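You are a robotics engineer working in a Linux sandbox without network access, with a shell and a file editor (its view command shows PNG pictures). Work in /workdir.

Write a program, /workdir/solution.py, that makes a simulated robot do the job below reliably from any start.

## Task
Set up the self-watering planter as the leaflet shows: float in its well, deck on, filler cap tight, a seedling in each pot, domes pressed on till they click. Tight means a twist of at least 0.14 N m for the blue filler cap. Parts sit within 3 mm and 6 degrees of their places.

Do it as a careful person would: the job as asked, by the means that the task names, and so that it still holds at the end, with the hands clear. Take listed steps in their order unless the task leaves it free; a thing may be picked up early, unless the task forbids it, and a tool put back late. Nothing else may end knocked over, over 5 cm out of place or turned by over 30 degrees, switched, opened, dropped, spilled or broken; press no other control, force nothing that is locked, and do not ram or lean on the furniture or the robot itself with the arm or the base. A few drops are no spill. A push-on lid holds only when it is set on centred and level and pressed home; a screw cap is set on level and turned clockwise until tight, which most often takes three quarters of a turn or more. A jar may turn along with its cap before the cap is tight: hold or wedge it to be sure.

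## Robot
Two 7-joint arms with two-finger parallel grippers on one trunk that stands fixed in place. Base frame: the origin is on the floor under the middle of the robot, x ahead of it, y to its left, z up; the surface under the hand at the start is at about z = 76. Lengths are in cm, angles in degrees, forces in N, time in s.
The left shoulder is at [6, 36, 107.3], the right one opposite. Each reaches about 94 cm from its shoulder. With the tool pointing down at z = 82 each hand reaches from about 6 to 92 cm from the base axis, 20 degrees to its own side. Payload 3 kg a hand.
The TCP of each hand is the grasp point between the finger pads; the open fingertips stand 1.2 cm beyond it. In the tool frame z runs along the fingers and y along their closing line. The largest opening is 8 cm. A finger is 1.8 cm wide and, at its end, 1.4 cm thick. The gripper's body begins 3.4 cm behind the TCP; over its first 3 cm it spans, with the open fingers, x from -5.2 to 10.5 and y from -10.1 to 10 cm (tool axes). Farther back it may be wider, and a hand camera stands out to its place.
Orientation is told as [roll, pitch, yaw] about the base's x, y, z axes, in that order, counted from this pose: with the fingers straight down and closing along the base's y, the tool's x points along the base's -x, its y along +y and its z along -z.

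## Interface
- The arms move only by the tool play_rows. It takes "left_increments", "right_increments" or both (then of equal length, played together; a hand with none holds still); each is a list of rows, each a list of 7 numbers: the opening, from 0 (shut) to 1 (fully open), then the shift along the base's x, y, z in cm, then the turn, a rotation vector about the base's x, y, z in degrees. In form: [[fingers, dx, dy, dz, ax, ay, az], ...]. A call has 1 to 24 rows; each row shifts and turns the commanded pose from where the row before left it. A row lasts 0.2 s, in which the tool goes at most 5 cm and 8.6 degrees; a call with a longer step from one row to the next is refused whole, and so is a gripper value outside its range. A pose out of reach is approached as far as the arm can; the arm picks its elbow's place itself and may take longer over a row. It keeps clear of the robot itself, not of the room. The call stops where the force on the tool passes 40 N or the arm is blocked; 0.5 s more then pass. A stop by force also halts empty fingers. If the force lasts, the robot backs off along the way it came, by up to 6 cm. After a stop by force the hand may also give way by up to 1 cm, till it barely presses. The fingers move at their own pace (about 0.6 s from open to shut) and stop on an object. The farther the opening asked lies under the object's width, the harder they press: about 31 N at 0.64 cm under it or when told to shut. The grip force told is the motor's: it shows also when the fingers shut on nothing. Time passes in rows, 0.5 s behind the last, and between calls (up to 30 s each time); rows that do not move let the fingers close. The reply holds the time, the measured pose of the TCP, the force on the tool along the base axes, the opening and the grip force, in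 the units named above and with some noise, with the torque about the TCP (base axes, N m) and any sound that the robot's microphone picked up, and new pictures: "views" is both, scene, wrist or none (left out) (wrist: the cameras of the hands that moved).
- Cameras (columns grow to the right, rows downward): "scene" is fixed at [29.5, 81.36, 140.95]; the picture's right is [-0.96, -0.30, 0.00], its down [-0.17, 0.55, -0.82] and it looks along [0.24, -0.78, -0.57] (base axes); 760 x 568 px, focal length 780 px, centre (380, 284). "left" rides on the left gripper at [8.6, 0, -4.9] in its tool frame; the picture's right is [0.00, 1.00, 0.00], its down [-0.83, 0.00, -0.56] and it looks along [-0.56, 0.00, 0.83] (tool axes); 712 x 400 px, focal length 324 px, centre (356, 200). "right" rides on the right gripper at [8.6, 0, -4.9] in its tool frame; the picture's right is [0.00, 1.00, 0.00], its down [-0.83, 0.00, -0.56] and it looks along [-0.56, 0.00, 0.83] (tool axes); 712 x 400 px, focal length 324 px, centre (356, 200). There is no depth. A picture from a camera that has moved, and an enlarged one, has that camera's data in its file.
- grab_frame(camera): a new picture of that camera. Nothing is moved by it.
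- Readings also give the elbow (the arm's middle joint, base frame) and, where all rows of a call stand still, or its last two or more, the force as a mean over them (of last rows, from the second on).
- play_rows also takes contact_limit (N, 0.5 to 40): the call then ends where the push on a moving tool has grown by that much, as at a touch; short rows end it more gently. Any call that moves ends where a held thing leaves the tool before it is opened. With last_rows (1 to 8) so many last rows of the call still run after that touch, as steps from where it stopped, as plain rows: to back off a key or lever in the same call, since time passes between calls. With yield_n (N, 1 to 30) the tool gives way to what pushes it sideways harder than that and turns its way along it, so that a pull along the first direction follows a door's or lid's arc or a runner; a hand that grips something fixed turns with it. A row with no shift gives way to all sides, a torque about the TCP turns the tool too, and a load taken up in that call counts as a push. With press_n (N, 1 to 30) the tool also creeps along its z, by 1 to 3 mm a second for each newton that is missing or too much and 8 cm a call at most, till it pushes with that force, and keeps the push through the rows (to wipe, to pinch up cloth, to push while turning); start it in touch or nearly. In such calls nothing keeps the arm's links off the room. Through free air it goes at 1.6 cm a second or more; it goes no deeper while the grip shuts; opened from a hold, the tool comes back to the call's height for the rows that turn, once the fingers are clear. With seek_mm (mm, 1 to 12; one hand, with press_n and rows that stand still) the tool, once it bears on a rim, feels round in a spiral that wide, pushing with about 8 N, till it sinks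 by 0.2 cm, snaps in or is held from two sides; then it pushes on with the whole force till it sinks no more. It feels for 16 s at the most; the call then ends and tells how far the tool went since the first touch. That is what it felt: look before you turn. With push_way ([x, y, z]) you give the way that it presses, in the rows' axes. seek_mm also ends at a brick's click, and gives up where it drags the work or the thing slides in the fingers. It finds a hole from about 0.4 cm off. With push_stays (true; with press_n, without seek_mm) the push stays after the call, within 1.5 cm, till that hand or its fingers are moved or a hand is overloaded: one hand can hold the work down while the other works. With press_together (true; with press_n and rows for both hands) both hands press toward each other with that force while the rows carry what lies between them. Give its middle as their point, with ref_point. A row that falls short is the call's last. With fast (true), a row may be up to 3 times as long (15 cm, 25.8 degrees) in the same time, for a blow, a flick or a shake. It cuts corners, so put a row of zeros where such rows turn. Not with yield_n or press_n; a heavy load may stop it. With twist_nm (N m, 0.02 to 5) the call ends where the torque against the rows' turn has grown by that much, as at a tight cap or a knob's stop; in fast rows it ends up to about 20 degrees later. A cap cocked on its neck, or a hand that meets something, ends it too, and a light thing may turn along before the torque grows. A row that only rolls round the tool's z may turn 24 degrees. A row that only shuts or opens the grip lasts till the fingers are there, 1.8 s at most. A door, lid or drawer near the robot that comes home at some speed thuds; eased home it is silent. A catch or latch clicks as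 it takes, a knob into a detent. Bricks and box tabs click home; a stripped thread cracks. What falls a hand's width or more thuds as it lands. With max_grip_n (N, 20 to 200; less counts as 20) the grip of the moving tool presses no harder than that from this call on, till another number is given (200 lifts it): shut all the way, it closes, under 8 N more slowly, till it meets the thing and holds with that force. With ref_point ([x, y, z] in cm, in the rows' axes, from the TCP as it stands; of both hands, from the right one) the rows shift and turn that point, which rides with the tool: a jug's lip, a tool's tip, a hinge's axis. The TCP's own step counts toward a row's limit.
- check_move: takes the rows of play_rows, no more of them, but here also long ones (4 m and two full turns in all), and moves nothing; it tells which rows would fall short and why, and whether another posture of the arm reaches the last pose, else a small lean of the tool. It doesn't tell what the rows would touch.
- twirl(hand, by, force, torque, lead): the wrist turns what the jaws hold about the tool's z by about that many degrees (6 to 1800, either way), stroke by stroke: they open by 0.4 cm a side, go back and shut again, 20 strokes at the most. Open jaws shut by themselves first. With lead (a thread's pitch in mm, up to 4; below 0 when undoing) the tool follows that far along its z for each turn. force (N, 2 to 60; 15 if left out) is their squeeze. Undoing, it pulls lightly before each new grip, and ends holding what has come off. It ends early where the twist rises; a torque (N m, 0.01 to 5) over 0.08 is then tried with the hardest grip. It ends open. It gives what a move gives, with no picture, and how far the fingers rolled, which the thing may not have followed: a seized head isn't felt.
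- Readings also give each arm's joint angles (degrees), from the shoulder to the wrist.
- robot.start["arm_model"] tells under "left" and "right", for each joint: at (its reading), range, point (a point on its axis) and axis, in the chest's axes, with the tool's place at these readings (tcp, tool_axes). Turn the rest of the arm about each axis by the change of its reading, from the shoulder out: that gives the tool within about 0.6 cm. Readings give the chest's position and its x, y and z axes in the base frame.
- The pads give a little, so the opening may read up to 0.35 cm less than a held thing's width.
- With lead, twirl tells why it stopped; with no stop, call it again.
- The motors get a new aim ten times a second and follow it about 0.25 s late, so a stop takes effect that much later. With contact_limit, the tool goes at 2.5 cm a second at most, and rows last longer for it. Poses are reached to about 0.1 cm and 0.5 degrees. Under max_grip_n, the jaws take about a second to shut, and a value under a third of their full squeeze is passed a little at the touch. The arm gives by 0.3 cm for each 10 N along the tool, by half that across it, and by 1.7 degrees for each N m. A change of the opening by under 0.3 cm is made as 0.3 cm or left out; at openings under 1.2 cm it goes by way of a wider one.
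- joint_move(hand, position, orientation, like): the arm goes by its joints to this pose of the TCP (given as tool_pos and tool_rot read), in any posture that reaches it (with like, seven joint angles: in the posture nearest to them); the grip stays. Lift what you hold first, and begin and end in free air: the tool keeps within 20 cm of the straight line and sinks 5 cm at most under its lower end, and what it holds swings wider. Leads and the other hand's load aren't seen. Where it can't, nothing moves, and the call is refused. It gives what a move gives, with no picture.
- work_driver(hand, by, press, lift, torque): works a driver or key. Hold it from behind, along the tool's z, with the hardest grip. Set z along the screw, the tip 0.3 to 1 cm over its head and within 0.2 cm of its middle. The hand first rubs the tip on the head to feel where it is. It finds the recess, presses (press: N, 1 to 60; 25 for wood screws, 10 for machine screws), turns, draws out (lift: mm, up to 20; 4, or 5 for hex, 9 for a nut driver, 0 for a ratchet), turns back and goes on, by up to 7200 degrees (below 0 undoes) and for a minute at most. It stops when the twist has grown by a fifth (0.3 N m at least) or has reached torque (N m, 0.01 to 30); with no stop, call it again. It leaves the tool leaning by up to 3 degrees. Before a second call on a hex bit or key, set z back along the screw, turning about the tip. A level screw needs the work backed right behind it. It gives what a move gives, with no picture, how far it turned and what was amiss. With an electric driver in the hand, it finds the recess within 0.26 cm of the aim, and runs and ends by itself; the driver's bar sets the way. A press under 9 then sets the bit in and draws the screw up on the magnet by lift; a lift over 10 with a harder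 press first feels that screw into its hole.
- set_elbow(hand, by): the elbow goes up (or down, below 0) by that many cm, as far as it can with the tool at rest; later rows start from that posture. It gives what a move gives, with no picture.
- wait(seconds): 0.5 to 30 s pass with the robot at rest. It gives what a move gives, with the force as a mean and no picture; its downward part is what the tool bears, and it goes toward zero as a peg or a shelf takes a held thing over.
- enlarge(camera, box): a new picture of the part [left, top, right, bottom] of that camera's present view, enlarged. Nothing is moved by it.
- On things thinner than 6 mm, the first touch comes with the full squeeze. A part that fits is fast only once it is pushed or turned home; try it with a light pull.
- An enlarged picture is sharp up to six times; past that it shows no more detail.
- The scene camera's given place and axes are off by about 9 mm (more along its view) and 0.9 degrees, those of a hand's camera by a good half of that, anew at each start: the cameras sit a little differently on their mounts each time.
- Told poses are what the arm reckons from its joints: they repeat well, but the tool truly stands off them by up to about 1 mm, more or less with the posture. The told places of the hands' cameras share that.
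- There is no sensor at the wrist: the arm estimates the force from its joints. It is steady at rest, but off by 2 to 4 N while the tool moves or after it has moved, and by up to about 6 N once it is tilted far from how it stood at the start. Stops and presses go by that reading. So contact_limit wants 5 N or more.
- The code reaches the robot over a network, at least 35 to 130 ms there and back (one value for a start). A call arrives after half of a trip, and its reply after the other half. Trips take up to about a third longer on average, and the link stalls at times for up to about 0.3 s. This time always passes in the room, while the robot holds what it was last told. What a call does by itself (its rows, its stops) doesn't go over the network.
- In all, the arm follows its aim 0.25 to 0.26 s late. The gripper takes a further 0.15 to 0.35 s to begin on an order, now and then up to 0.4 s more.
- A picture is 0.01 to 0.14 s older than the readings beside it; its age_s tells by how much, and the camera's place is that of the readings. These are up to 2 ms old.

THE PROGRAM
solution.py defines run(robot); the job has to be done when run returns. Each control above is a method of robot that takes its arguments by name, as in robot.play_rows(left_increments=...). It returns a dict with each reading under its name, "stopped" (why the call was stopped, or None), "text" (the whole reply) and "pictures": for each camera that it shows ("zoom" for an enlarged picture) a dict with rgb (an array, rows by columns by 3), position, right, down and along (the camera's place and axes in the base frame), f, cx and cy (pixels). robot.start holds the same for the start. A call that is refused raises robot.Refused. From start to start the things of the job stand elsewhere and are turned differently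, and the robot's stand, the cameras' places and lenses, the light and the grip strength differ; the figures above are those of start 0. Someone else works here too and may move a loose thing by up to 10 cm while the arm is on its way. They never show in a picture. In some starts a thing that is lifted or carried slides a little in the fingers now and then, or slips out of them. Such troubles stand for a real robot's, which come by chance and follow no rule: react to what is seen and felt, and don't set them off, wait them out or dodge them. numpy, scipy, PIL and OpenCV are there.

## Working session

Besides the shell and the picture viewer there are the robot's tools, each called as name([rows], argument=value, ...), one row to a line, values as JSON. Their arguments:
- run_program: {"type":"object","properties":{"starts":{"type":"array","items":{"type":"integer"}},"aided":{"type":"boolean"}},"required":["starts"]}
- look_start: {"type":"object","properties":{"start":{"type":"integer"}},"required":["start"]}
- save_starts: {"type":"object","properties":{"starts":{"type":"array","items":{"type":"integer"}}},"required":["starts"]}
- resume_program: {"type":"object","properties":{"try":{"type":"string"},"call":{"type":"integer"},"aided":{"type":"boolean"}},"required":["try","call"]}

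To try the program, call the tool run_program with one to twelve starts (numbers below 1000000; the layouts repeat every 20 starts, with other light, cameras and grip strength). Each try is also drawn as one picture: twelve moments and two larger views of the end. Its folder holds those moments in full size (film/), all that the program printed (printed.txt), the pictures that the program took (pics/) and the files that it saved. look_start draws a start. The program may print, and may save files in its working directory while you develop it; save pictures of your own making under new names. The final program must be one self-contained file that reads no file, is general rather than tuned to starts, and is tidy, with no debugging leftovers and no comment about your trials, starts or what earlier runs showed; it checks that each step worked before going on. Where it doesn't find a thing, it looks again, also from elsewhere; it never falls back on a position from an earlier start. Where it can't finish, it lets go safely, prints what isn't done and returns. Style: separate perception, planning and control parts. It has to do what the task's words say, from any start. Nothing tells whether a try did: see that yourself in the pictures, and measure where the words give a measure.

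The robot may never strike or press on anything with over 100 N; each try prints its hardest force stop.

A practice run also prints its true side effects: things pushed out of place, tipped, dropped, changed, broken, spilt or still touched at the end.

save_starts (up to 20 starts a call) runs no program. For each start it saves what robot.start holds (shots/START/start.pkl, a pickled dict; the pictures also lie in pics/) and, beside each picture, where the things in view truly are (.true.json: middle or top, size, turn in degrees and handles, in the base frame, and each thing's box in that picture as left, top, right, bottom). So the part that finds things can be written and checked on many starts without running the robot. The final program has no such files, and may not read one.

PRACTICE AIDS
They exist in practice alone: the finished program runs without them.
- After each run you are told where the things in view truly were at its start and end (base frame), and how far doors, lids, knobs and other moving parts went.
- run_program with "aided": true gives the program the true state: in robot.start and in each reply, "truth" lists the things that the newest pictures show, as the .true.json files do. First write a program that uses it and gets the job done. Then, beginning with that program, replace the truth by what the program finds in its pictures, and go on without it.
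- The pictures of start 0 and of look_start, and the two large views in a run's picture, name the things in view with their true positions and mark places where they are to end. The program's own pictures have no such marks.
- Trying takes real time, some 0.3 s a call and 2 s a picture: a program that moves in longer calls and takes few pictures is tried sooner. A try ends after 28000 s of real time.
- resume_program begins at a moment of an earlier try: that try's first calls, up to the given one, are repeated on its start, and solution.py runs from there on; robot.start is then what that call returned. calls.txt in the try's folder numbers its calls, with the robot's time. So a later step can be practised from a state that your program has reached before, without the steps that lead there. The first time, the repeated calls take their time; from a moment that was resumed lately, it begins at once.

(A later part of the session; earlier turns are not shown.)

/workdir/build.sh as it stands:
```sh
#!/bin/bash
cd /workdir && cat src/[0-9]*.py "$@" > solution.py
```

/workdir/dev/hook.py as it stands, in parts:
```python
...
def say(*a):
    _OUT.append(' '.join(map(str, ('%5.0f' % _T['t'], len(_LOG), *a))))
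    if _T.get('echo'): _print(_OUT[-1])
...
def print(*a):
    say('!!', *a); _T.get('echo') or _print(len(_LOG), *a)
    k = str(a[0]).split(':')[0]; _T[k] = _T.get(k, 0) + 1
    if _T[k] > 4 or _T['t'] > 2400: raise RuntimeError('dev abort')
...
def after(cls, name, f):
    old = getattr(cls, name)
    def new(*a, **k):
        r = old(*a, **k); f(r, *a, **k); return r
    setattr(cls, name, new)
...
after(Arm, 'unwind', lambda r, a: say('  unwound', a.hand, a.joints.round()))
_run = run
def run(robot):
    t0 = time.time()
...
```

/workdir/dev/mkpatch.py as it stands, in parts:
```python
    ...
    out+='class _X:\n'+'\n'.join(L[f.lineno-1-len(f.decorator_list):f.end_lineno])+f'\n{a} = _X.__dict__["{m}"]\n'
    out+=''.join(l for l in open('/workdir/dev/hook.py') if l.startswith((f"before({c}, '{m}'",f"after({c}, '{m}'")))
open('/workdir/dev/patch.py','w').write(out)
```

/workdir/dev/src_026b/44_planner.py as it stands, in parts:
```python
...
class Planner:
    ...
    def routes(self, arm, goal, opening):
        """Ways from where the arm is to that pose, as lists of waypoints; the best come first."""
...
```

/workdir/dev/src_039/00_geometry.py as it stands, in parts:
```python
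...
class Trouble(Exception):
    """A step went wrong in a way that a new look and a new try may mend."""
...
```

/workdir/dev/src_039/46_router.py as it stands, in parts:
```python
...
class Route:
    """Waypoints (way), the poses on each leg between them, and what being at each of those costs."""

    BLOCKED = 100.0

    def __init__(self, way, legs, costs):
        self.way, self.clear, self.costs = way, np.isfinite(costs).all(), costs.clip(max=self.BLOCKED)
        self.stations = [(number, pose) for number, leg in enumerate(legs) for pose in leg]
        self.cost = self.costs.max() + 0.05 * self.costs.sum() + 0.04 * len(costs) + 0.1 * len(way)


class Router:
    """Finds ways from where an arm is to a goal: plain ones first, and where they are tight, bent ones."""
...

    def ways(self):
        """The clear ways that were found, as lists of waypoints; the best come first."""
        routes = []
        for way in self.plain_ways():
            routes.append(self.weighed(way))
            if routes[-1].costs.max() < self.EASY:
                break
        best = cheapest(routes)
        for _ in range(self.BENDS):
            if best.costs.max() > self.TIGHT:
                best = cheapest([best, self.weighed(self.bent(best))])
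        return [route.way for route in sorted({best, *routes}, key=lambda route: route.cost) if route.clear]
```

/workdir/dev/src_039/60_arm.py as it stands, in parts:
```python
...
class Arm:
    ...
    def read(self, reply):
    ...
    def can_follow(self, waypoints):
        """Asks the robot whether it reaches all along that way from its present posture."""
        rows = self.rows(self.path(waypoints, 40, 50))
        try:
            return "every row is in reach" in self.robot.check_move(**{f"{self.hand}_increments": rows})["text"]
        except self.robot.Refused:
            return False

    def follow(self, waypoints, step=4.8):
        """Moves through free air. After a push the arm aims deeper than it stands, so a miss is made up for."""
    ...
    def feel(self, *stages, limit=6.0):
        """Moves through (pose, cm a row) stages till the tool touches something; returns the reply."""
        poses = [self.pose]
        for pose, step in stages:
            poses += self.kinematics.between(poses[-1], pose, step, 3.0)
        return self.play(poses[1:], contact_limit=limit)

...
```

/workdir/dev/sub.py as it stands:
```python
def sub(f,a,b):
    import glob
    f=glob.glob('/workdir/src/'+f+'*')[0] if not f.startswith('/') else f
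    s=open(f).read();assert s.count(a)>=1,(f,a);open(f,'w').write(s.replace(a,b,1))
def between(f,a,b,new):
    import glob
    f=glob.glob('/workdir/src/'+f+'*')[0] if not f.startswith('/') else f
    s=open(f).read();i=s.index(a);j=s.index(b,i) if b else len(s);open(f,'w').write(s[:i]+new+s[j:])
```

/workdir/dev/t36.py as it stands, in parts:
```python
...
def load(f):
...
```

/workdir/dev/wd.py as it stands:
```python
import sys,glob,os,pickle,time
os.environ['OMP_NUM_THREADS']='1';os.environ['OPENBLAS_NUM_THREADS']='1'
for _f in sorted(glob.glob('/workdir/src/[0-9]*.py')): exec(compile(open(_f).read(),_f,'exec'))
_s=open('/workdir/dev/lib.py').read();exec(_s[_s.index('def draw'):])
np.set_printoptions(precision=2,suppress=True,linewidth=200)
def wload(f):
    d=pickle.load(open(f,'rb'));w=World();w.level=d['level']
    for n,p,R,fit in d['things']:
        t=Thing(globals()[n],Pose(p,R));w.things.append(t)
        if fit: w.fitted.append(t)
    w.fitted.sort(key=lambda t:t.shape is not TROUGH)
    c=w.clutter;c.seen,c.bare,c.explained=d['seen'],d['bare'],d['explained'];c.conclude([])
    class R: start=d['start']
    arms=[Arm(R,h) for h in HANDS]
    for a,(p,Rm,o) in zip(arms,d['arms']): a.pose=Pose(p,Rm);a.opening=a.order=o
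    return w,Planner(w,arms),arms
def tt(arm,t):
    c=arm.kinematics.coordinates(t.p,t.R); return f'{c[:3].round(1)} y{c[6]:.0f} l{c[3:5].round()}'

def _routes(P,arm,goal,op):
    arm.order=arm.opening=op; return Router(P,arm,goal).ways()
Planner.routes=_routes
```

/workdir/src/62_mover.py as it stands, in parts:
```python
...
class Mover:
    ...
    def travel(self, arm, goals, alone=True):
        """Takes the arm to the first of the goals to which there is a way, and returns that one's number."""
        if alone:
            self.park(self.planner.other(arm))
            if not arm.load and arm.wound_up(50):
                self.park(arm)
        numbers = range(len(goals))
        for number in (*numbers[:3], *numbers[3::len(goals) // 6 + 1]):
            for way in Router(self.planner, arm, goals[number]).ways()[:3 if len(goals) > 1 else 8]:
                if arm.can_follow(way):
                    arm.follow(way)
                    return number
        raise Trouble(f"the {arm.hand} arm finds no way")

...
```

```bash
cd /workdir && grep -n "\.ways()" -r src dev/*.py | cut -c1-140; cat > /tmp/e.py <<'EOF'
exec(open('/workdir/dev/sub.py').read())
sub('46', '''    def ways(self):
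        """The clear ways that were found, as lists of waypoints; the best come first."""''', '''    def routes(self):
        """The clear routes that were found; the best come first."""''')
sub('46', "return [route.way for route in sorted(", "return [route for route in sorted(")
sub('46', "    BLOCKED = 100.0\n", "    NARROW, BLOCKED = 21.0, 100.0\n")
sub('46', """0.04 * len(costs) + 0.1 * len(way)
""", """0.04 * len(costs) + 0.1 * len(way)
        self.narrow = self.costs.max() > self.NARROW
""")
sub('62', """            for way in Router(self.planner, arm, goals[number]).ways()[:3 if len(goals) > 1 else 8]:
                if arm.can_follow(way):
                    arm.follow(way)
                    return number
""", """            for route in Router(self.planner, arm, goals[number]).routes()[:3 if len(goals) > 1 else 8]:
                if arm.can_follow(route.way):
                    if not route.narrow:
                        arm.follow(route.way)
                    elif arm.feel(*((pose, 1.0) for pose in route.way), limit=12)["stopped"]:
                        raise Trouble(f"the {arm.hand} arm touched something on its way")
                    return number
""")
EOF
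python /tmp/e.py; sed -i 's/return Router(P,arm,goal).ways()/return [r.way for r in Router(P,arm,goal).routes()]/' dev/wd.py
python - <<'EOF'
s=open('/workdir/dev/hook.py').read()
s=s.replace("_run = run\n","after(Router, 'routes', lambda r, s: r and r[0].costs.max() > 10 and say('  route', 'narrow' * bool(r[0].narrow), round(r[0].costs.max(), 1), len(r[0].costs), r[0].costs.argmax()))\n_run = run\n")
open('/workdir/dev/hook.py','w').write(s)
EOF
./build.sh dev/hook.py; python -c "import solution"; awk '$2>=186 && $2<=197' runs/040_start159/trace.txt | cut -c1-200; python - <<'EOF'
import pickle
s,log=pickle.load(open('/workdir/runs/040_start159/log.pkl','rb'))
for n in (186,188,189,190,191,194,195,197,201,204,205,208,211):
    r=log[n-1][2]; print(n,log[n-1][0],r.get('right_tool_pos'),r.get('right_joint angles'))
print(s['arm_model']['right']['range'])
EOF
```

```text
src/62_mover.py:24:            for way in Router(self.planner, arm, goals[number]).ways()[:3 if len(goals) > 1 else 8]:
dev/t48.py:12:    arm.order=arm.opening=op;r=Router(P,arm,goal);ws=r.ways()
dev/t54.py:14:    t0=time.time();r=Router(P,arm,goal);r.random=np.random.default_rng(seed);way=r.ways()[0];R=r.weighed(way)
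dev/t55.py:15:            print(up,R.judge([g]),a.kinematics.solve(g.p[None],g.R[None]),len(R.ways()))
dev/wd.py:21:    arm.order=arm.opening=op; return Router(P,arm,goal).ways()
  275 186   seen_in deck True [(0.8, 0.82, [0.04, 0.06, -0.01], 0.1), (0.8, 0.82, [0.06, 0.06, -0.02], 2.5)]
  275 186 == screw the filler cap tight
  275 186 take right filler cap w3.3 cost 16.0 [85.2 -2.9 77.7] y180 l[ -0. -30.] -> [65.4 13.7 84. ] tilt 0>0
  288 193   refit filler cap 1 s0.72 m0.70 n1 [85.34 -2.9  76.81] t0 
  291 195    play_rows {'contact_limit': 8} right hand out of reach, approached as far as the arm can: row 5 (row 5: joint 1, 2 at its end (1 is at the shoulder); short by 0.5 cm and 0.0 degrees) [81.
  291 196   refit filler cap 1 s0.77 m0.74 n1 [85.35 -2.88 76.86] t0 
  291 196   refit filler cap 2 s0.83 m0.82 n1 [85.34 -2.89 76.88] t0 
  292 197    play_rows {} right hand out of reach, approached as far as the arm can: row 2 (row 2: joint 1, 2 at its end (1 is at the shoulder); short by 1.3 cm and 0.0 degrees) [81.75, -3.11, 83.43] 
  292 197 !! To screw the filler cap tight: the right arm did not get where it should: it fell short.
  292 197 take right filler cap w3.3 cost 23.4 [85.2 -2.9 77.8] y195 l[  8. -29.] -> [65.4 13.7 84. ] tilt 0>0
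186 grab_frame None None
188 play_rows [35.01, -54.0, 107.9] [15.9, -50.9, -41.0, 150.9, -31.8, 74.6, -3.5]
189 check_move None None
190 play_rows [71.52, -13.13, 90.1] [151.4, -46.7, -125.2, 105.2, -74.6, 40.9, -77.0]
191 play_rows [80.76, -2.81, 85.56] [163.8, -86.1, -102.6, 72.3, -109.3, 63.8, -116.2]
194 play_rows [80.72, -2.87, 85.58] [163.5, -85.9, -102.8, 72.9, -109.8, 63.6, -115.6]
195 play_rows [81.61, -3.01, 83.84] [163.7, -98.7, -89.9, 70.3, -124.0, 70.4, -120.6]
197 play_rows [81.75, -3.11, 83.43] [163.9, -98.9, -90.2, 69.8, -124.1, 69.9, -120.7]
201 joint_move [35.15, -53.99, 107.99] [-5.4, -41.5, -23.4, 152.3, -16.9, 67.3, -17.1]
204 play_rows [80.94, -4.05, 85.63] [29.0, 53.1, -7.2, 80.9, 0.6, 16.9, -169.4]
205 grab_frame None None
208 play_rows [83.48, -3.41, 80.81] [27.2, 64.1, -6.1, 67.7, -0.1, 18.9, -168.9]
211 play_rows [85.16, -2.92, 77.77] [26.1, 73.2, -5.5, 55.0, -0.5, 22.5, -168.6]
[[-164.0, 164.0], [-99.0, 99.0], [-164.0, 164.0], [6.0, 174.0], [-164.0, 164.0], [-33.0, 179.0], [-209.0, 119.0]]
```

run_program(starts=[146,140,141,142,143,145,157,150], aided=false)

```text
start 146: the program ran to its end; ended at 918 s after 553 calls; force stops 0; side effects: none; picture: runs/041_start146/film.png
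truly, at the start (base frame, cm): white planter trough middle [49.1, -5.2, 80.0], turned 93.0 degrees; cork float middle [68.9, -19.3, 78.8], turned 64.0 degrees; green planter deck middle [62.3, -5.0, 79.3], turned -90.0 degrees; small clay pot middle [49.3, 21.2, 79.1], turned -90.0 degrees; basil seedling plug middle [41.0, 13.5, 77.6], turned -91.0 degrees; small clay pot middle [56.5, 21.2, 79.1], turned -90.0 degrees; basil seedling plug middle [56.5, 14.0, 80.4], turned -90.0 degrees; small clay pot middle [63.7, 21.2, 79.1], turned -90.0 degrees; basil seedling plug middle [63.7, 14.0, 80.4], turned -90.0 degrees; clear dome middle [51.1, -28.7, 79.4], turned 20.0 degrees; clear dome middle [59.4, -24.9, 79.4], turned 92.0 degrees; clear dome middle [67.2, -33.8, 79.0], turned -176.0 degrees; blue filler cap middle [68.8, -26.4, 76.7], turned 106.0 degrees; planter leaflet middle [76.4, 15.6, 89.3], turned -90.0 degrees; coffee pot middle [57.0, -46.3, 80.5], turned 90.0 degrees; potting work board middle [56.5, -5.0, 77.1], turned -90.0 degrees
truly, at the end (base frame, cm): white planter trough middle [49.2, -5.1, 80.0], turned 93.0 degrees; green planter deck middle [49.1, -5.1, 83.4], turned 93.0 degrees; small clay pot middle [49.7, -13.9, 81.9], turned -89.0 degrees; basil seedling plug middle [48.8, -1.3, 83.6], turned 104.0 degrees; small clay pot middle [49.4, -7.4, 81.9], turned -89.0 degrees; basil seedling plug middle [49.5, -14.0, 83.6], turned -90.0 degrees; small clay pot middle [48.9, -1.2, 81.9], turned -118.0 degrees; basil seedling plug middle [49.3, -7.4, 83.6], turned -90.0 degrees; clear dome middle [49.7, -13.9, 86.3], turned -26.0 degrees; clear dome middle [49.4, -7.4, 86.3], turned 123.0 degrees; clear dome middle [48.9, -1.2, 86.3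], turned 78.0 degrees; blue filler cap middle [48.5, 5.3, 84.1], turned 106.0 degrees; coffee pot middle [57.0, -46.3, 80.5], turned 90.0 degrees; music box lid middle [56.8, -83.0, 84.0], turned to -0.0 degrees (shut 0.0, open 100.0)
truly, parts that move: soda stand head slides from 0 (shut) to 150 (open) mm: 0 at the start, 0 to 0 on the way, 0 at the end; coffee mill crank turns from 0 (shut) to 360 (open) degrees: 0 at the start, 0 to 0 on the way, 0 at the end; soda siphon stand gas button slides from 0 (shut) to 6 (open) mm: -0 at the start, -0 to -0 on the way, -0 at the end; music box lid turns from 0 (shut) to 100 (open) degrees: -0 at the start, -0 to -0 on the way, -0 at the end
553 The planter is set up.
calls 553 pictures 124 sim 918 real 1361 cpu 98

start 140: the program ran to its end; ended at 810 s after 495 calls; force stops 0; side effects: none; picture: runs/041_start140/film.png
truly, at the start (base frame, cm): white planter trough middle [51.3, 5.0, 80.0], turned -90.0 degrees; cork float middle [71.0, -14.3, 78.8], turned -167.0 degrees; green planter deck middle [62.3, 5.0, 79.3], turned -90.0 degrees; small clay pot middle [48.1, 32.7, 79.1], turned -141.0 degrees; basil seedling plug middle [48.1, 22.5, 80.4], turned -80.0 degrees; small clay pot middle [55.4, 33.2, 79.1], turned -166.0 degrees; basil seedling plug middle [56.5, 24.0, 80.4], turned -90.0 degrees; small clay pot middle [63.7, 31.2, 79.1], turned -90.0 degrees; basil seedling plug middle [62.3, 25.2, 80.4], turned 123.0 degrees; clear dome middle [49.3, -21.2, 79.4], turned -90.0 degrees; clear dome middle [63.6, -13.0, 79.4], turned 180.0 degrees; clear dome middle [56.2, -14.0, 79.4], turned 150.0 degrees; blue filler cap middle [70.7, -23.1, 76.7], turned -70.0 degrees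; planter leaflet middle [76.4, 25.6, 89.3], turned -90.0 degrees; coffee pot middle [57.0, -36.3, 80.5], turned 90.0 degrees; potting work board middle [56.5, 5.0, 77.1], turned -90.0 degrees
truly, at the end (base frame, cm): white planter trough middle [51.5, 4.4, 80.0], turned -91.0 degrees; green planter deck middle [51.4, 4.4, 83.4], turned -91.0 degrees; small clay pot middle [51.4, 13.1, 81.9], turned -123.0 degrees; basil seedling plug middle [51.3, 0.4, 83.6], turned -79.0 degrees; small clay pot middle [51.4, 6.7, 81.9], turned 178.0 degrees; basil seedling plug middle [51.3, 6.8, 83.6], turned -106.0 degrees; small clay pot middle [51.4, 0.3, 81.9], turned -61.0 degrees; basil seedling plug middle [51.4, 13.1, 83.6], turned 117.0 degrees; clear dome middle [51.4, 13.1, 86.3], turned -89.0 degrees; clear dome middle [51.4, 6.7, 86.3], turned -135.0 degrees; clear dome middle [51.4, 0.3, 86.3], turned -165.0 degrees; blue filler cap middle [51.3, -6.0, 84.1], turned -71.0 degrees; lighter trigger middle [51.6, 70.5, 78.8], slid to -0.0 (shut 0.0, open 0.3); music box lid middle [56.8, -73.0, 84.0], turned to -0.0 degrees (shut 0.0, open 100.0); coffee pot middle [57.0, -36.3, 80.5], turned 90.0 degrees; candle snuffer middle [57.7, 66.3, 78.2], turned -92.0 degrees
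truly, parts that move: soda stand head slides from 0 (shut) to 150 (open) mm: 0 at the start, 0 to 0 on the way, 0 at the end; coffee mill crank turns from 0 (shut) to 360 (open) degrees: 0 at the start, 0 to 0 on the way, 0 at the end; soda siphon stand gas button slides from 0 (shut) to 6 (open) mm: -0 at the start, -0 to -0 on the way, -0 at the end; lighter trigger slides from 0 (shut) to 3 (open) mm: -0 at the start, -0 to -0 on the way, -0 at the end; music box lid turns from 0 (shut) to 100 (open) degrees: -0 at the start, -0 to -0 on the way, -0 at the end
495 The planter is set up.
calls 495 pictures 114 sim 810 real 1280 cpu 100

start 141: the program ran to its end; ended at 857 s after 523 calls; force stops 0; side effects: none; picture: runs/041_start141/film.png
truly, at the start (base frame, cm): white planter trough middle [51.3, -10.0, 80.0], turned -90.0 degrees; cork float middle [72.0, -14.1, 78.8], turned 16.0 degrees; green planter deck middle [62.3, -10.0, 79.3], turned -90.0 degrees; small clay pot middle [47.6, 16.7, 79.1], turned -144.0 degrees; basil seedling plug middle [49.3, 9.0, 80.4], turned -90.0 degrees; small clay pot middle [56.0, 19.7, 79.1], turned -81.0 degrees; basil seedling plug middle [54.7, 9.3, 80.4], turned 149.0 degrees; small clay pot middle [63.7, 16.2, 79.1], turned -90.0 degrees; basil seedling plug middle [63.7, 9.0, 80.4], turned -90.0 degrees; clear dome middle [44.8, -29.5, 79.0], turned -100.0 degrees; clear dome middle [70.2, -33.4, 78.3], turned -105.0 degrees; clear dome middle [60.2, -35.4, 79.4], turned -23.0 degrees; blue filler cap middle [53.4, -36.4, 77.8], turned 23.0 degrees; planter leaflet middle [76.4, 10.6, 89.3], turned -90.0 degrees; soda stand head middle [83.0, -18.0, 114.5], slid to 0.0 (shut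 0.0, open 15.0); soda siphon stand gas button middle [83.0, -18.0, 117.0], slid to -0.0 (shut 0.0, open 0.6)
truly, at the end (base frame, cm): white planter trough middle [51.4, -10.0, 80.0], turned -90.0 degrees; green planter deck middle [51.4, -10.1, 83.4], turned -90.0 degrees; small clay pot middle [51.4, -1.2, 81.9], turned -128.0 degrees; basil seedling plug middle [51.6, -13.9, 83.6], turned -88.0 degrees; small clay pot middle [51.5, -7.7, 81.9], turned -65.0 degrees; basil seedling plug middle [51.4, -7.6, 83.6], turned 134.0 degrees; small clay pot middle [51.5, -14.0, 81.9], turned -45.0 degrees; basil seedling plug middle [51.3, -1.2, 83.6], turned -90.0 degrees; clear dome middle [51.5, -7.7, 86.3], turned -160.0 degrees; clear dome middle [51.5, -14.0, 86.3], turned -63.0 degrees; clear dome middle [51.4, -1.2, 86.3], turned -73.0 degrees; blue filler cap middle [51.4, -20.5, 84.1], turned 38.0 degrees; lighter trigger middle [51.5, 55.6, 78.8], slid to -0.0 (shut 0.0, open 0.3); candle lighter middle [51.3, 54.1, 77.2], turned -100.0 degrees; coffee pot middle [57.0, -51.3, 80.5], turned 90.0 degrees; candle snuffer middle [57.7, 51.3, 78.2], turned -92.0 degrees
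truly, parts that move: soda stand head slides from 0 (shut) to 150 (open) mm: 0 at the start, 0 to 0 on the way, 0 at the end; soda siphon stand gas button slides from 0 (shut) to 6 (open) mm: -0 at the start, -0 to -0 on the way, -0 at the end; lighter trigger slides from 0 (shut) to 3 (open) mm: -0 at the start, -0 to -0 on the way, -0 at the end; coffee mill crank turns from 0 (shut) to 360 (open) degrees: 0 at the start, 0 to 0 on the way, 0 at the end
384 To press dome 1 on: the dome is no longer as it was seen.
523 The planter is set up.
calls 523 pictures 123 sim 857 real 1335 cpu 101

start 142: the program ran to its end; ended at 899 s after 548 calls; force stops 0; side effects: none; picture: runs/041_start142/film.png
truly, at the start (base frame, cm): white planter trough middle [66.3, 0.0, 80.0], turned -90.0 degrees; cork float middle [72.1, -26.2, 79.9], turned 17.0 degrees; green planter deck middle [77.3, 0.0, 79.3], turned -90.0 degrees; small clay pot middle [58.3, 29.3, 78.0], turned -90.0 degrees; basil seedling plug middle [63.3, 21.3, 80.4], turned -100.0 degrees; small clay pot middle [69.0, 32.7, 78.0], turned -34.0 degrees; basil seedling plug middle [71.8, 17.7, 80.4], turned 101.0 degrees; small clay pot middle [78.7, 26.2, 79.1], turned -90.0 degrees; basil seedling plug middle [78.7, 19.0, 80.4], turned -90.0 degrees; clear dome middle [61.9, -24.2, 79.4], turned 2.0 degrees; clear dome middle [84.2, -19.2, 78.3], turned -140.0 degrees; clear dome middle [87.2, -7.7, 78.3], turned 97.0 degrees; blue filler cap middle [69.1, -17.0, 77.8], turned 162.0 degrees; coffee pot middle [72.0, -41.3, 80.5], turned 90.0 degrees; potting work board middle [71.5, 0.0, 77.1], turned -90.0 degrees; soda bottle middle [97.0, -21.0, 85.7], turned 90.0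 degrees
truly, at the end (base frame, cm): white planter trough middle [66.3, 0.1, 80.0], turned -90.0 degrees; green planter deck middle [66.3, 0.1, 83.4], turned -90.0 degrees; small clay pot middle [66.2, -3.9, 81.9], turned 136.0 degrees; basil seedling plug middle [66.2, -3.9, 83.6], turned -84.0 degrees; small clay pot middle [66.2, 2.6, 81.9], turned 95.0 degrees; basil seedling plug middle [66.2, 2.6, 83.6], turned 116.0 degrees; small clay pot middle [66.4, 8.9, 81.9], turned -90.0 degrees; basil seedling plug middle [66.4, 8.9, 83.6], turned -90.0 degrees; clear dome middle [66.4, 8.9, 86.3], turned 17.0 degrees; clear dome middle [66.2, 2.6, 86.3], turned -110.0 degrees; clear dome middle [66.2, -3.9, 86.3], turned -143.0 degrees; blue filler cap middle [66.2, -10.3, 84.1], turned -122.0 degrees
truly, parts that move: lighter trigger slides from 0 (shut) to 3 (open) mm: -0 at the start, -0 to -0 on the way, -0 at the end; soda stand head slides from 0 (shut) to 150 (open) mm: 0 at the start, 0 to 0 on the way, 0 at the end; coffee mill crank turns from 0 (shut) to 360 (open) degrees: 0 at the start, 0 to 0 on the way, 0 at the end
548 The planter is set up.
calls 548 pictures 124 sim 899 real 1320 cpu 91

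start 143: the program ran to its end; ended at 856 s after 524 calls; force stops 0; side effects: none; picture: runs/041_start143/film.png
truly, at the start (base frame, cm): white planter trough middle [56.1, -10.3, 80.0], turned -90.0 degrees; cork float middle [74.8, -14.1, 78.8], turned 162.0 degrees; green planter deck middle [67.1, -10.2, 79.3], turned -90.0 degrees; small clay pot middle [53.2, 18.3, 79.1], turned -19.0 degrees; basil seedling plug middle [54.0, 8.7, 80.4], turned -90.0 degrees; small clay pot middle [61.1, 16.0, 79.1], turned -90.0 degrees; basil seedling plug middle [61.2, 8.8, 80.4], turned -90.0 degrees; small clay pot middle [68.3, 16.0, 79.1], turned -90.0 degrees; basil seedling plug middle [68.4, 8.8, 80.4], turned -90.0 degrees; clear dome middle [56.1, -32.5, 79.4], turned -23.0 degrees; clear dome middle [64.6, -31.8, 79.4], turned -121.0 degrees; clear dome middle [73.9, -33.8, 78.9], turned -160.0 degrees; blue filler cap middle [73.8, -22.3, 76.7], turned 101.0 degrees; planter leaflet middle [81.4, 10.6, 89.3], turned -90.0 degrees; soda stand head middle [88.0, -18.0, 114.5], slid to 0.0 (shut 0.0, open 15.0); coffee pot middle [62.0, -51.3, 80.5], turned 90.0 degrees
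truly, at the end (base frame, cm): white planter trough middle [56.2, -10.3, 80.0], turned -90.0 degrees; green planter deck middle [56.2, -10.4, 83.4], turned -90.0 degrees; small clay pot middle [56.1, -1.5, 81.9], turned -3.0 degrees; basil seedling plug middle [56.1, -14.4, 83.6], turned -90.0 degrees; small clay pot middle [56.1, -7.9, 81.9], turned -89.0 degrees; basil seedling plug middle [56.0, -8.0, 83.6], turned -105.0 degrees; small clay pot middle [56.2, -14.4, 81.9], turned -75.0 degrees; basil seedling plug middle [56.1, -1.4, 83.6], turned -89.0 degrees; clear dome middle [56.1, -1.5, 86.3], turned -53.0 degrees; clear dome middle [56.1, -7.9, 86.3], turned -78.0 degrees; clear dome middle [56.2, -14.4, 86.3], turned -86.0 degrees; blue filler cap middle [56.2, -20.8, 84.1], turned 64.0 degrees; lighter trigger middle [56.5, 55.6, 78.8], slid to -0.0 (shut 0.0, open 0.3); candle lighter middle [56.3, 54.1, 77.2], turned -100.0 degrees; coffee pot middle [62.0, -51.3, 80.5], turned 90.0 degrees; candle snuffer middle [62.7, 51.3, 78.2], turned -92.0 degrees
truly, parts that move: soda stand head slides from 0 (shut) to 150 (open) mm: 0 at the start, 0 to 0 on the way, 0 at the end; lighter trigger slides from 0 (shut) to 3 (open) mm: -0 at the start, -0 to -0 on the way, -0 at the end; coffee mill crank turns from 0 (shut) to 360 (open) degrees: 0 at the start, 0 to 0 on the way, 0 at the end
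159 To screw the filler cap tight: the filler cap is no longer as it was seen.
524 The planter is set up.
calls 524 pictures 124 sim 856 real 1282 cpu 99

start 145: the program ran to its end; ended at 825 s after 516 calls; force stops 0; side effects: none; picture: runs/041_start145/film.png
truly, at the start (base frame, cm): white planter trough middle [61.3, 10.0, 80.0], turned -90.0 degrees; cork float middle [80.6, -6.2, 78.8], turned 119.0 degrees; green planter deck middle [72.3, 10.0, 79.3], turned -90.0 degrees; small clay pot middle [52.7, 31.7, 78.0], turned -82.0 degrees; basil seedling plug middle [60.4, 26.6, 80.4], turned -96.0 degrees; small clay pot middle [66.5, 36.2, 79.1], turned -90.0 degrees; basil seedling plug middle [66.9, 30.6, 80.4], turned 11.0 degrees; small clay pot middle [73.7, 36.2, 79.1], turned -90.0 degrees; basil seedling plug middle [73.7, 29.0, 80.4], turned -90.0 degrees; clear dome middle [54.7, -20.6, 78.9], turned -110.0 degrees; clear dome middle [67.0, -12.1, 79.4], turned -10.0 degrees; clear dome middle [73.4, -6.8, 79.4], turned -85.0 degrees; blue filler cap middle [78.5, 2.0, 76.7], turned 92.0 degrees; coffee pot middle [67.0, -31.3, 80.5], turned 90.0 degrees; potting work board middle [66.5, 10.0, 77.1], turned -90.0 degrees
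truly, at the end (base frame, cm): white planter trough middle [61.4, 10.0, 80.0], turned -90.0 degrees; green planter deck middle [61.5, 9.9, 83.4], turned -90.0 degrees; small clay pot middle [61.5, 5.9, 81.9], turned -68.0 degrees; basil seedling plug middle [61.4, 5.9, 83.6], turned -65.0 degrees; small clay pot middle [61.5, 18.7, 81.9], turned -44.0 degrees; basil seedling plug middle [61.5, 18.6, 83.6], turned 14.0 degrees; small clay pot middle [61.5, 12.3, 81.9], turned -76.0 degrees; basil seedling plug middle [61.6, 12.4, 83.6], turned -75.0 degrees; clear dome middle [61.5, 12.3, 86.3], turned -155.0 degrees; clear dome middle [61.5, 5.9, 86.3], turned -26.0 degrees; clear dome middle [61.5, 18.7, 86.3], turned -84.0 degrees; blue filler cap middle [61.5, -0.5, 84.1], turned -116.0 degrees; music box lid middle [66.8, -68.0, 84.0], turned to -0.0 degrees (shut 0.0, open 100.0)
truly, parts that move: music box lid turns from 0 (shut) to 100 (open) degrees: -0 at the start, -0 to -0 on the way, -0 at the end; soda stand head slides from 0 (shut) to 150 (open) mm: 0 at the start, 0 to 0 on the way, 0 at the end; coffee mill crank turns from 0 (shut) to 360 (open) degrees: 0 at the start, 0 to 0 on the way, 0 at the end; lighter trigger slides from 0 (shut) to 3 (open) mm: -0 at the start, -0 to -0 on the way, -0 at the end
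516 The planter is set up.
calls 516 pictures 119 sim 824 real 1290 cpu 81

start 157: the program ran to its end; ended at 840 s after 510 calls; force stops 0; side effects: none; picture: runs/041_start157/film.png
truly, at the start (base frame, cm): white planter trough middle [51.3, 0.0, 80.0], turned -90.0 degrees; cork float middle [73.6, -2.7, 78.8], turned 111.0 degrees; green planter deck middle [62.3, 0.0, 79.3], turned -90.0 degrees; small clay pot middle [43.2, 30.7, 78.0], turned 70.0 degrees; basil seedling plug middle [50.5, 19.9, 80.4], turned -96.0 degrees; small clay pot middle [56.8, 28.4, 79.1], turned 33.0 degrees; basil seedling plug middle [56.5, 19.0, 80.4], turned -90.0 degrees; small clay pot middle [63.7, 26.2, 79.1], turned -90.0 degrees; basil seedling plug middle [63.7, 19.0, 80.4], turned -90.0 degrees; clear dome middle [49.3, -26.2, 79.4], turned -90.0 degrees; clear dome middle [66.4, -32.5, 78.3], turned -177.0 degrees; clear dome middle [68.5, -21.2, 78.9], turned -132.0 degrees; blue filler cap middle [59.3, -26.5, 77.8], turned 101.0 degrees; planter leaflet middle [76.4, 20.6, 89.3], turned -90.0 degrees; soda stand head middle [83.0, -8.0, 114.5], slid to 0.0 (shut 0.0, open 15.0); coffee pot middle [57.0, -41.3, 80.5], turned 90.0 degrees
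truly, at the end (base frame, cm): white planter trough middle [51.4, 0.0, 80.0], turned -90.0 degrees; green planter deck middle [51.3, 0.0, 83.4], turned -90.0 degrees; small clay pot middle [51.2, -3.9, 81.9], turned 33.0 degrees; basil seedling plug middle [51.1, -3.9, 83.6], turned -102.0 degrees; small clay pot middle [51.3, 8.9, 81.9], turned 93.0 degrees; basil seedling plug middle [51.1, 2.5, 83.6], turned -104.0 degrees; small clay pot middle [51.2, 2.5, 81.9], turned -135.0 degrees; basil seedling plug middle [51.2, 8.8, 83.6], turned -90.0 degrees; clear dome middle [51.3, 8.9, 86.3], turned -90.0 degrees; clear dome middle [51.2, -3.9, 86.3], turned -101.0 degrees; clear dome middle [51.2, 2.5, 86.3], turned -15.0 degrees; blue filler cap middle [51.3, -10.4, 84.1], turned 145.0 degrees; lighter trigger middle [51.5, 65.6, 78.8], slid to -0.0 (shut 0.0, open 0.3); coffee pot middle [57.0, -41.3, 80.5], turned 90.0 degrees; candle lighter middle [51.3, 64.1, 77.2], turned -100.0 degrees; candle snuffer middle [57.7, 61.3, 78.2], turned -92.0 degrees
truly, parts that move: soda stand head slides from 0 (shut) to 150 (open) mm: 0 at the start, 0 to 0 on the way, 0 at the end; coffee mill crank turns from 0 (shut) to 360 (open) degrees: 0 at the start, 0 to 0 on the way, 0 at the end; soda siphon stand gas button slides from 0 (shut) to 6 (open) mm: -0 at the start, -0 to -0 on the way, -0 at the end; lighter trigger slides from 0 (shut) to 3 (open) mm: -0 at the start, -0 to -0 on the way, -0 at the end
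510 The planter is set up.
calls 510 pictures 119 sim 840 real 1253 cpu 96

start 150: the program ran to its end; ended at 821 s after 489 calls; force stops 0; side effects: none; picture: runs/041_start150/film.png
truly, at the start (base frame, cm): white planter trough middle [66.3, -10.0, 80.0], turned -90.0 degrees; cork float middle [74.1, -39.5, 79.9], turned 2.0 degrees; green planter deck middle [77.3, -10.0, 79.3], turned -90.0 degrees; small clay pot middle [62.7, 18.4, 79.1], turned -127.0 degrees; basil seedling plug middle [62.8, 11.8, 80.4], turned -93.0 degrees; small clay pot middle [71.5, 16.2, 79.1], turned -90.0 degrees; basil seedling plug middle [73.4, 8.5, 80.4], turned -50.0 degrees; small clay pot middle [77.7, 19.1, 79.1], turned 12.0 degrees; basil seedling plug middle [78.7, 9.0, 80.4], turned -90.0 degrees; clear dome middle [65.3, -34.7, 79.4], turned 92.0 degrees; clear dome middle [86.9, -25.2, 78.3], turned -81.0 degrees; clear dome middle [74.2, -32.9, 79.4], turned 159.0 degrees; blue filler cap middle [67.0, -28.8, 77.8], turned -90.0 degrees; potting work board middle [71.5, -10.0, 77.1], turned -90.0 degrees; coffee pot middle [72.0, -51.3, 80.5], turned 90.0 degrees; planter leaflet middle [91.4, 10.6, 89.3], turned -90.0 degrees
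truly, at the end (base frame, cm): white planter trough middle [66.4, -10.0, 80.0], turned -90.0 degrees; green planter deck middle [66.3, -10.0, 83.4], turned -90.0 degrees; small clay pot middle [66.3, -7.6, 81.9], turned -112.0 degrees; basil seedling plug middle [66.3, -7.6, 83.6], turned -78.0 degrees; small clay pot middle [66.3, -1.3, 81.9], turned -72.0 degrees; basil seedling plug middle [66.3, -14.1, 83.6], turned -50.0 degrees; small clay pot middle [66.4, -14.1, 81.9], turned 42.0 degrees; basil seedling plug middle [66.3, -1.4, 83.6], turned -90.0 degrees; clear dome middle [66.3, -1.3, 86.3], turned 107.0 degrees; clear dome middle [66.4, -14.1, 86.3], turned -36.0 degrees; clear dome middle [66.3, -7.6, 86.3], turned -152.0 degrees; blue filler cap middle [66.3, -20.4, 84.1], turned -179.0 degrees; lighter trigger middle [66.6, 55.5, 78.8], slid to -0.0 (shut 0.0, open 0.3); candle lighter middle [66.3, 54.1, 77.2], turned -100.0 degrees
truly, parts that move: lighter trigger slides from 0 (shut) to 3 (open) mm: -0 at the start, -0 to -0 on the way, -0 at the end; soda siphon stand gas button slides from 0 (shut) to 6 (open) mm: -0 at the start, -0 to -0 on the way, -0 at the end; soda stand head slides from 0 (shut) to 150 (open) mm: 0 at the start, 0 to 0 on the way, 0 at the end; coffee mill crank turns from 0 (shut) to 360 (open) degrees: 0 at the start, 0 to 0 on the way, 0 at the end
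489 The planter is set up.
calls 489 pictures 114 sim 821 real 1279 cpu 83
```

```bash
cd /workdir; cp -r src dev/src_041; grep -h "route" runs/041*/trace.txt | awk '{$1="";print}' | sort -k3 | tr '\n' ';' | cut -c1-2500; echo; grep -E "take|route" runs/041_start146/trace.txt | head -12 | cut -c1-150; ls runs/041_start146; grep -h "twirl" runs/04[01]*/trace.txt | cut -c90-330
```

```text
 158 route 10.8 25 24; 180 route 13.8 19 18;

  116 102 take left float w0.8 cost 5.7 [ 68.7 -19.3  81.5] y-15 l[ -5. -19.] -> [48.5  5.2 77.9] tilt 0>0
  186 128 take right deck w2.2 cost 9.4 [62.3 -5.8 79.6] y-0 l[ 0. -0.] -> [49.2 -5.2 82.4] tilt 0>0
  238 158 take right filler cap w3.3 cost 14.6 [ 68.8 -26.4  78. ] y15 l[-0.  0.] -> [ 38.7 -27.1  76. ] tilt 0>0
  238 158   route  10.8 25 24
  280 183 take left filler cap w3.3 cost 2.3 [ 38.6 -27.   77.4] y0 l[-0.  0.] -> [48.5  5.2 84. ] tilt 0>0
  431 242 take right pot w4.7 cost 3.6 [49.3 21.2 81.6] y0 l[-0.  0.] -> [ 49.6 -14.   79.9] tilt 0>0
  479 271 take left pot w4.7 cost 3.7 [56.5 21.2 81.6] y-45 l[-0.  0.] -> [49.2 -7.6 79.9] tilt 0>0
  526 300 take left pot w4.7 cost 4.7 [63.7 21.2 81.6] y-15 l[-0.  0.] -> [48.9 -1.2 79.9] tilt 0>0
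  562 325 take right seedling w3.3 cost 2.9 [56.5 14.  82.1] y-0 l[0. 0.] -> [ 49.6 -13.9  80.3] tilt 0>0
  609 353 take right seedling w3.3 cost 5.0 [63.7 14.  82.1] y-30 l[-5. -9.] -> [49.2 -7.6 80.3] tilt 0>0
  647 379 take right seedling w3.3 cost 13.1 [39.3 13.6 78. ] y178 l[ -1. -34.] -> [54.  30.9 76.3] tilt 84>12
  689 405 take left seedling w3.3 cost 2.7 [54.2 30.9 81. ] y-0 l[ 0. -0.] -> [48.8 -1.2 80.3] tilt 0>0
calls.txt
film
film.png
log.pkl
pics
printed.txt
solution.py
trace.txt
wall.pkl
ngers rolled: 360.0 / strokes: 3 [54.61, 11.45, 85.12] [-0.6, -1.3, -1.1]
ngers rolled: 313.0 / strokes: 4 / stopped: the twist at the wrist rose to the torque asked for [54.48, 11.44, 84.89] [-0.2, -1.1, -0.5]
ngers rolled: 360.0 / strokes: 3 [48.63, 5.05, 85.04] [-0.3, -0.1, 0.1]
ngers rolled: 318.0 / strokes: 5 / stopped: the twist at the wrist rose to the torque asked for [48.72, 5.15, 84.87] [0.0, 0.2, -1.6]
ingers rolled: 360.0 / strokes: 4 [61.29, -15.42, 85.03] [0.5, 0.3, -0.2]
ingers rolled: 360.0 / strokes: 4 [61.32, -15.46, 84.77] [1.4, 0.7, -0.4]
ingers rolled: 2.0 / strokes: 2 / stopped: the twist at the wrist rose to the torque asked for [61.28, -15.47, 84.77] [0.9, 0.1, 0.0]
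ingers rolled: 360.0 / strokes: 4 [55.07, -22.48, 85.11] [-0.3, -3.6, -1.2]
ingers rolled: 323.0 / strokes: 5 / stopped: the twist at the wrist rose to the torque asked for [54.99, -22.51, 84.94] [0.3, -0.4, -1.0]
ngers rolled: 360.0 / strokes: 3 [49.89, 4.62, 85.1] [2.3, -1.3, 0.4]
ngers rolled: 318.0 / strokes: 5 / stopped: the twist at the wrist rose to the torque asked for [49.88, 4.66, 84.91] [0.5, -1.1, -0.8]
ingers rolled: 360.0 / strokes: 4 [65.73, -6.49, 85.07] [0.0, -0.3, 0.1]
ingers rolled: 318.0 / strokes: 5 / stopped: the twist at the wrist rose to the torque asked for [65.7, -6.58, 84.88] [-1.5, -1.4, -1.1]
ingers rolled: 360.0 / strokes: 4 [66.43, -10.45, 85.03] [1.6, 1.6, -3.1]
ingers rolled: 323.0 / strokes: 5 / stopped: the twist at the wrist rose to the torque asked for [66.31, -10.55, 84.69] [1.4, -1.6, -2.2]
ngers rolled: 360.0 / strokes: 3 [65.33, 13.79, 85.0] [0.1, -1.5, -0.6]
ngers rolled: 315.0 / strokes: 4 / stopped: the twist at the wrist rose to the torque asked for [65.32, 13.77, 84.8] [-0.5, -1.6, 0.2]
ingers rolled: 360.0 / strokes: 4 [51.25, -5.91, 85.22] [0.3, 1.4, 2.0]
ingers rolled: 322.0 / strokes: 5 / stopped: the twist at the wrist rose to the torque asked for [51.19, -6.05, 85.05] [-0.5, 1.7, 0.7]
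ingers rolled: 360.0 / strokes: 3 [51.29, -20.5, 85.03] [-1.7, 1.2, -1.6]
ingers rolled: 360.0 / strokes: 4 [51.25, -20.49, 84.78] [-0.9, 3.5, -0.4]
ingers rolled: 2.0 / strokes: 2 / stopped: the twist at the wrist rose to the torque asked for [51.32, -20.5, 84.83] [-1.0, 2.1, -0.5]
ingers rolled: 360.0 / strokes: 4 [66.19, -10.55, 85.2] [1.7, -3.0, -1.2]
ingers rolled: 322.0 / strokes: 5 / stopped: the twist at the wrist rose to the torque asked for [66.15, -10.44, 85.08] [1.0, 0.1, -0.7]
ingers rolled: 360.0 / strokes: 3 [56.15, -20.63, 85.08] [1.1, -0.8, -2.0]
ingers rolled: 313.0 / strokes: 4 / stopped: the twist at the wrist rose to the torque asked for [56.13, -20.73, 84.84] [-1.2, -3.4, -0.3]
ingers rolled: 360.0 / strokes: 4 [61.37, -0.5, 85.05] [-1.5, 0.1, 1.2]
ingers rolled: 360.0 / strokes: 4 [61.34, -0.6, 84.85] [0.1, 1.6, 1.1]
ingers rolled: 2.0 / strokes: 2 / stopped: the twist at the wrist rose to the torque asked for [61.39, -0.62, 84.81] [-0.9, -0.2, -0.5]
ngers rolled: 360.0 / strokes: 3 [48.59, 5.25, 85.19] [-0.5, -0.6, -0.6]
ngers rolled: 318.0 / strokes: 5 / stopped: the twist at the wrist rose to the torque asked for [48.43, 5.17, 85.07] [0.9, 0.1, -2.0]
ingers rolled: 360.0 / strokes: 4 [66.35, -20.37, 85.03] [0.0, 1.1, 0.1]
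ingers rolled: 316.0 / strokes: 5 / stopped: the twist at the wrist rose to the torque asked for [66.32, -20.44, 84.83] [0.4, -1.3, -0.5]
ingers rolled: 360.0 / strokes: 4 [51.33, -10.49, 85.12] [-1.3, -0.7, 0.2]
ingers rolled: 316.0 / strokes: 5 / stopped: the twist at the wrist rose to the torque asked for [51.23, -10.49, 84.93] [-1.2, -1.6, -0.8]
```

```bash
cd /workdir && grep -h "heard" runs/04[01]*/trace.txt | grep -o "heard: [a-z ,]*" | sort | uniq -c; cat dev/mkfault.py; head -c 1500 dev/fault_037.py
```

```text
     48 heard: snap 
"mkfault.py START:fault,fault ... -> dev/fault.py"
import sys,pickle
T={}
for a in sys.argv[1:]:
    s,f=a.split(':');st=pickle.load(open(f'/workdir/shots/{s}/start.pkl','rb'));T[tuple(st['left_tool_pos'])]=f.split(',')
open('/workdir/dev/fault.py','w').write('''
_FT=%r
_FAULTS=[]
def _init(r, job, robot):
    _FAULTS[:] = next((f for p, f in _FT.items() if norm(np.array(p) - robot.start['left_tool_pos']) < .3), []); say('faults', _FAULTS)
after(Job, '__init__', _init)
def _fault(name):
    if name in _FAULTS:
        _FAULTS.remove(name); say('FAULT', name); return True
_lower = Handler.lower
def lower(s, arm, seat, tool):
    if seat.shape is DOME and seat.base.shape is POT and len(s.world.loose(DOME)) == 1 and _fault('domeoff'): tool = tool.shifted(np.array([.3, .1, 0]))
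    return _lower(s, arm, seat, tool)
Handler.lower = lower
_press = Arm.press
def press(s, force, *a, **k):
    if not k and 'nopress' in _FAULTS:
        if force == 30: _fault('nopress')
        return
    return _press(s, force, *a, **k)
Arm.press = press
def _moved(w, t, d, yaw=0):
    w.shift(t, Pose(t.pose.p + np.array([*d, 0]), turn(yaw * EZ) @ t.pose.R))
def _step(job, name, *a, **k):
    w = job.world
    if name == 'put the float in its well' and _fault('float'): _moved(w, w.one(FLOAT), (-5, 3))
    if name == 'put the float in its well' and _fault('trough0'): _moved(w, w.one(TROUGH), (-4, 5), 12)
    if name == 'put the deck on' and _fault('deck'): _moved(w, w.one(DECK), (-1, -6), 10)
    if name == 'screw the filler cap tight' and _fault('trough1'): _moved(w, w.one(TROUGH), (3, -6), -10)
    if name == 'screw the filler cap tight' and _fault('cap'): _moved(w, w.one(CAP), (-7, -2))
    if name == 'put pot 3 in' and _fault('pot'): _moved(w, w.loose(POT)[0], (-6, 6))
    if name == 'put seedling 2 in' and _fault('trough2'): _moved(w, w.one(TROUGH), (-1, 6.4), 3)
    if name == 'put seedling 3 in' and _fault('plug'): _moved(w, w.loose(PLUG)[0], (-2, 2))
    if name == 'press dome 2 on' and _fault('trough3'): _moved(w, w.one(TROUGH), (2.5, 1), 0)
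    if name == 'press dome 3 on' and _fault('dome'): _moved(w, w.loose(DOME)[0], (-8, -4))
before(Job, 'attempt', _step)
_follow = Arm.follow
def follow(s, way, step=4.8):
    "drop/NAME/number/share/lean"
    if s.load and step == 4.8 and norm((way[-1].p - s.pose.p)[:2]) > 5:
        for f in _FAULTS:
            k = f.split('/')
            if k[0] == 'drop' and k[1] in s.load.name and sum(t.shape is s.load.shape for t in _T['job'].world.fitted) == int(k[2]):
                _fault(f); poses = s.path(way, step, 8.3, eased=True)
                far = np.array([norm((p.p - s.pose.p)[:2]) for p in poses]); n = max(1, int(np.argmax(far >= float(k[3]) * far[-1])))
                if float(k[4]):
                    s.play(poses[:n + 1]); p = s.pose.shifted(4 * EZ); _follow(s, [p @ Pose(R=turn(float(k[4]) * EY))])
                    load, s.load = s.load, None; s.open_to(8)
                else:
                    s.play(poses[:n + 1]); load, s.load = s.load, None; s.order = min(s.opening + 2.2, 8) if load.shape is not DECK else 4.4; s.play([s.pose] * 3)
                s.call('wait', seconds=1.5); s.look(); say('dropped', load.middle, terr(load))
                raise Lost(load, f'the {load.name} was dropped on purpose')
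    return _follow(s, way, step)
Arm.follow = follow
after(Job, '__init__', lambda r, j, robot: _T.update(job=j))
''' % T)

_FT={(52.91, 32.06, 109.75): ['drop/pot/1/0.1/0', 'drop/seedling/0/0.5/0', 'drop/dome/2/0.1/0', 'drop/float/0/0.1/0', 'drop/deck/0/0.5/0'], (52.29, 11.26, 103.58): ['drop/pot/0/0.02/0', 'drop/seedling/0/0.02/0', 'drop/dome/1/0.02/0', 'drop/float/0/0.5/0', 'drop/deck/0/0.5/0'], (44.75, 30.51, 108.22): ['drop/pot/0/0.2/0', 'drop/seedling/0/0.35/0', 'drop/dome/2/0.5/0', 'drop/cap/0/0.02/0', 'drop/deck/0/0.2/0'], (43.24, 32.42, 103.27): ['drop/pot/1/0.02/0', 'drop/seedling/0/0.1/0', 'drop/dome/0/0.2/0', 'drop/float/0/0.02/0', 'drop/deck/0/0.35/0'], (60.39, 22.27, 102.8): ['drop/pot/2/0.35/0', 'drop/seedling/2/0.2/0', 'drop/dome/0/0.35/0', 'drop/cap/0/0.1/0', 'drop/float/0/0.1/0'], (52.91, 13.98, 103.31): ['drop/pot/0/0.02/0', 'drop/seedling/1/0.1/0', 'drop/dome/2/0.35/0', 'drop/float/0/0.5/0', 'drop/deck/0/0.1/0'], (53.41, 27.2, 105.9): ['drop/pot/0/0.5/0', 'drop/seedling/0/0.5/0', 'drop/dome/1/0.2/0', 'drop/deck/0/0.35/0', 'drop/float/0/0.5/0'], (62.36, 24.85, 109.39): ['drop/pot/0/0.5/0', 'drop/seedling/2/0.2/0', 'drop/dome/2/0.35/0', 'drop/deck/0/0.1/0', 'drop/cap/0/0.1/0']}
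_FAULTS=[]
def _init(r, job, robot):
    _FAULTS[:] = next((f for p, f in _FT.items() if norm(np.array(p) - robot.start['left_tool_pos']) < .3), []); say('faults', _FAULTS)
after(Job, '__init__', _init)
def _fault(name):
    if name in _FAULTS:
        _FAULTS.remove(name); say('FAULT', name); return True
_lower = Handler.lower
def lower(s, arm, seat, tool):
    if seat.shape is DOME and seat.base.shape i
```

```bash
cd /workdir && python dev/mkfault.py 1:drop/pot/1/0.02/0,drop/seedling/0/0.1/0,drop/dome/0/0.1/0,drop/cap/0/0.2/0 6:drop/pot/0/0.1/0,drop/seedling/1/0.02/0,drop/dome/1/0.2/0,drop/float/0/0.02/0 7:drop/pot/2/0.02/0,drop/seedling/2/0.02/0,drop/dome/2/0.02/0,drop/cap/0/0.02/0 9:drop/pot/1/0.2/0,drop/seedling/0/0.2/0,drop/dome/0/0.5/0,drop/float/0/0.2/0 12:drop/pot/0/0.02/0,drop/seedling/1/0.35/0,drop/dome/1/0.02/0,drop/deck/0/0.02/0 15:drop/pot/2/0.1/0,drop/seedling/0/0.02/0,drop/dome/2/0.2/0,drop/cap/0/0.5/0 17:drop/pot/0/0.35/0,drop/seedling/2/0.1/0,drop/dome/0/0.02/0,drop/float/0/0.1/0 18:drop/pot/1/0.1/0,drop/seedling/1/0.2/0,drop/dome/1/0.1/0,drop/deck/0/0.1/0; echo "Route.NARROW = 5.0" > dev/patch.py; ./build.sh dev/hook.py dev/fault.py dev/patch.py; sed -i "s/r\[0\].costs.max() > 10 and/r[0].costs.max() > 5 and/" solution.py; python -c "import solution"
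```

```text
(no output)
```

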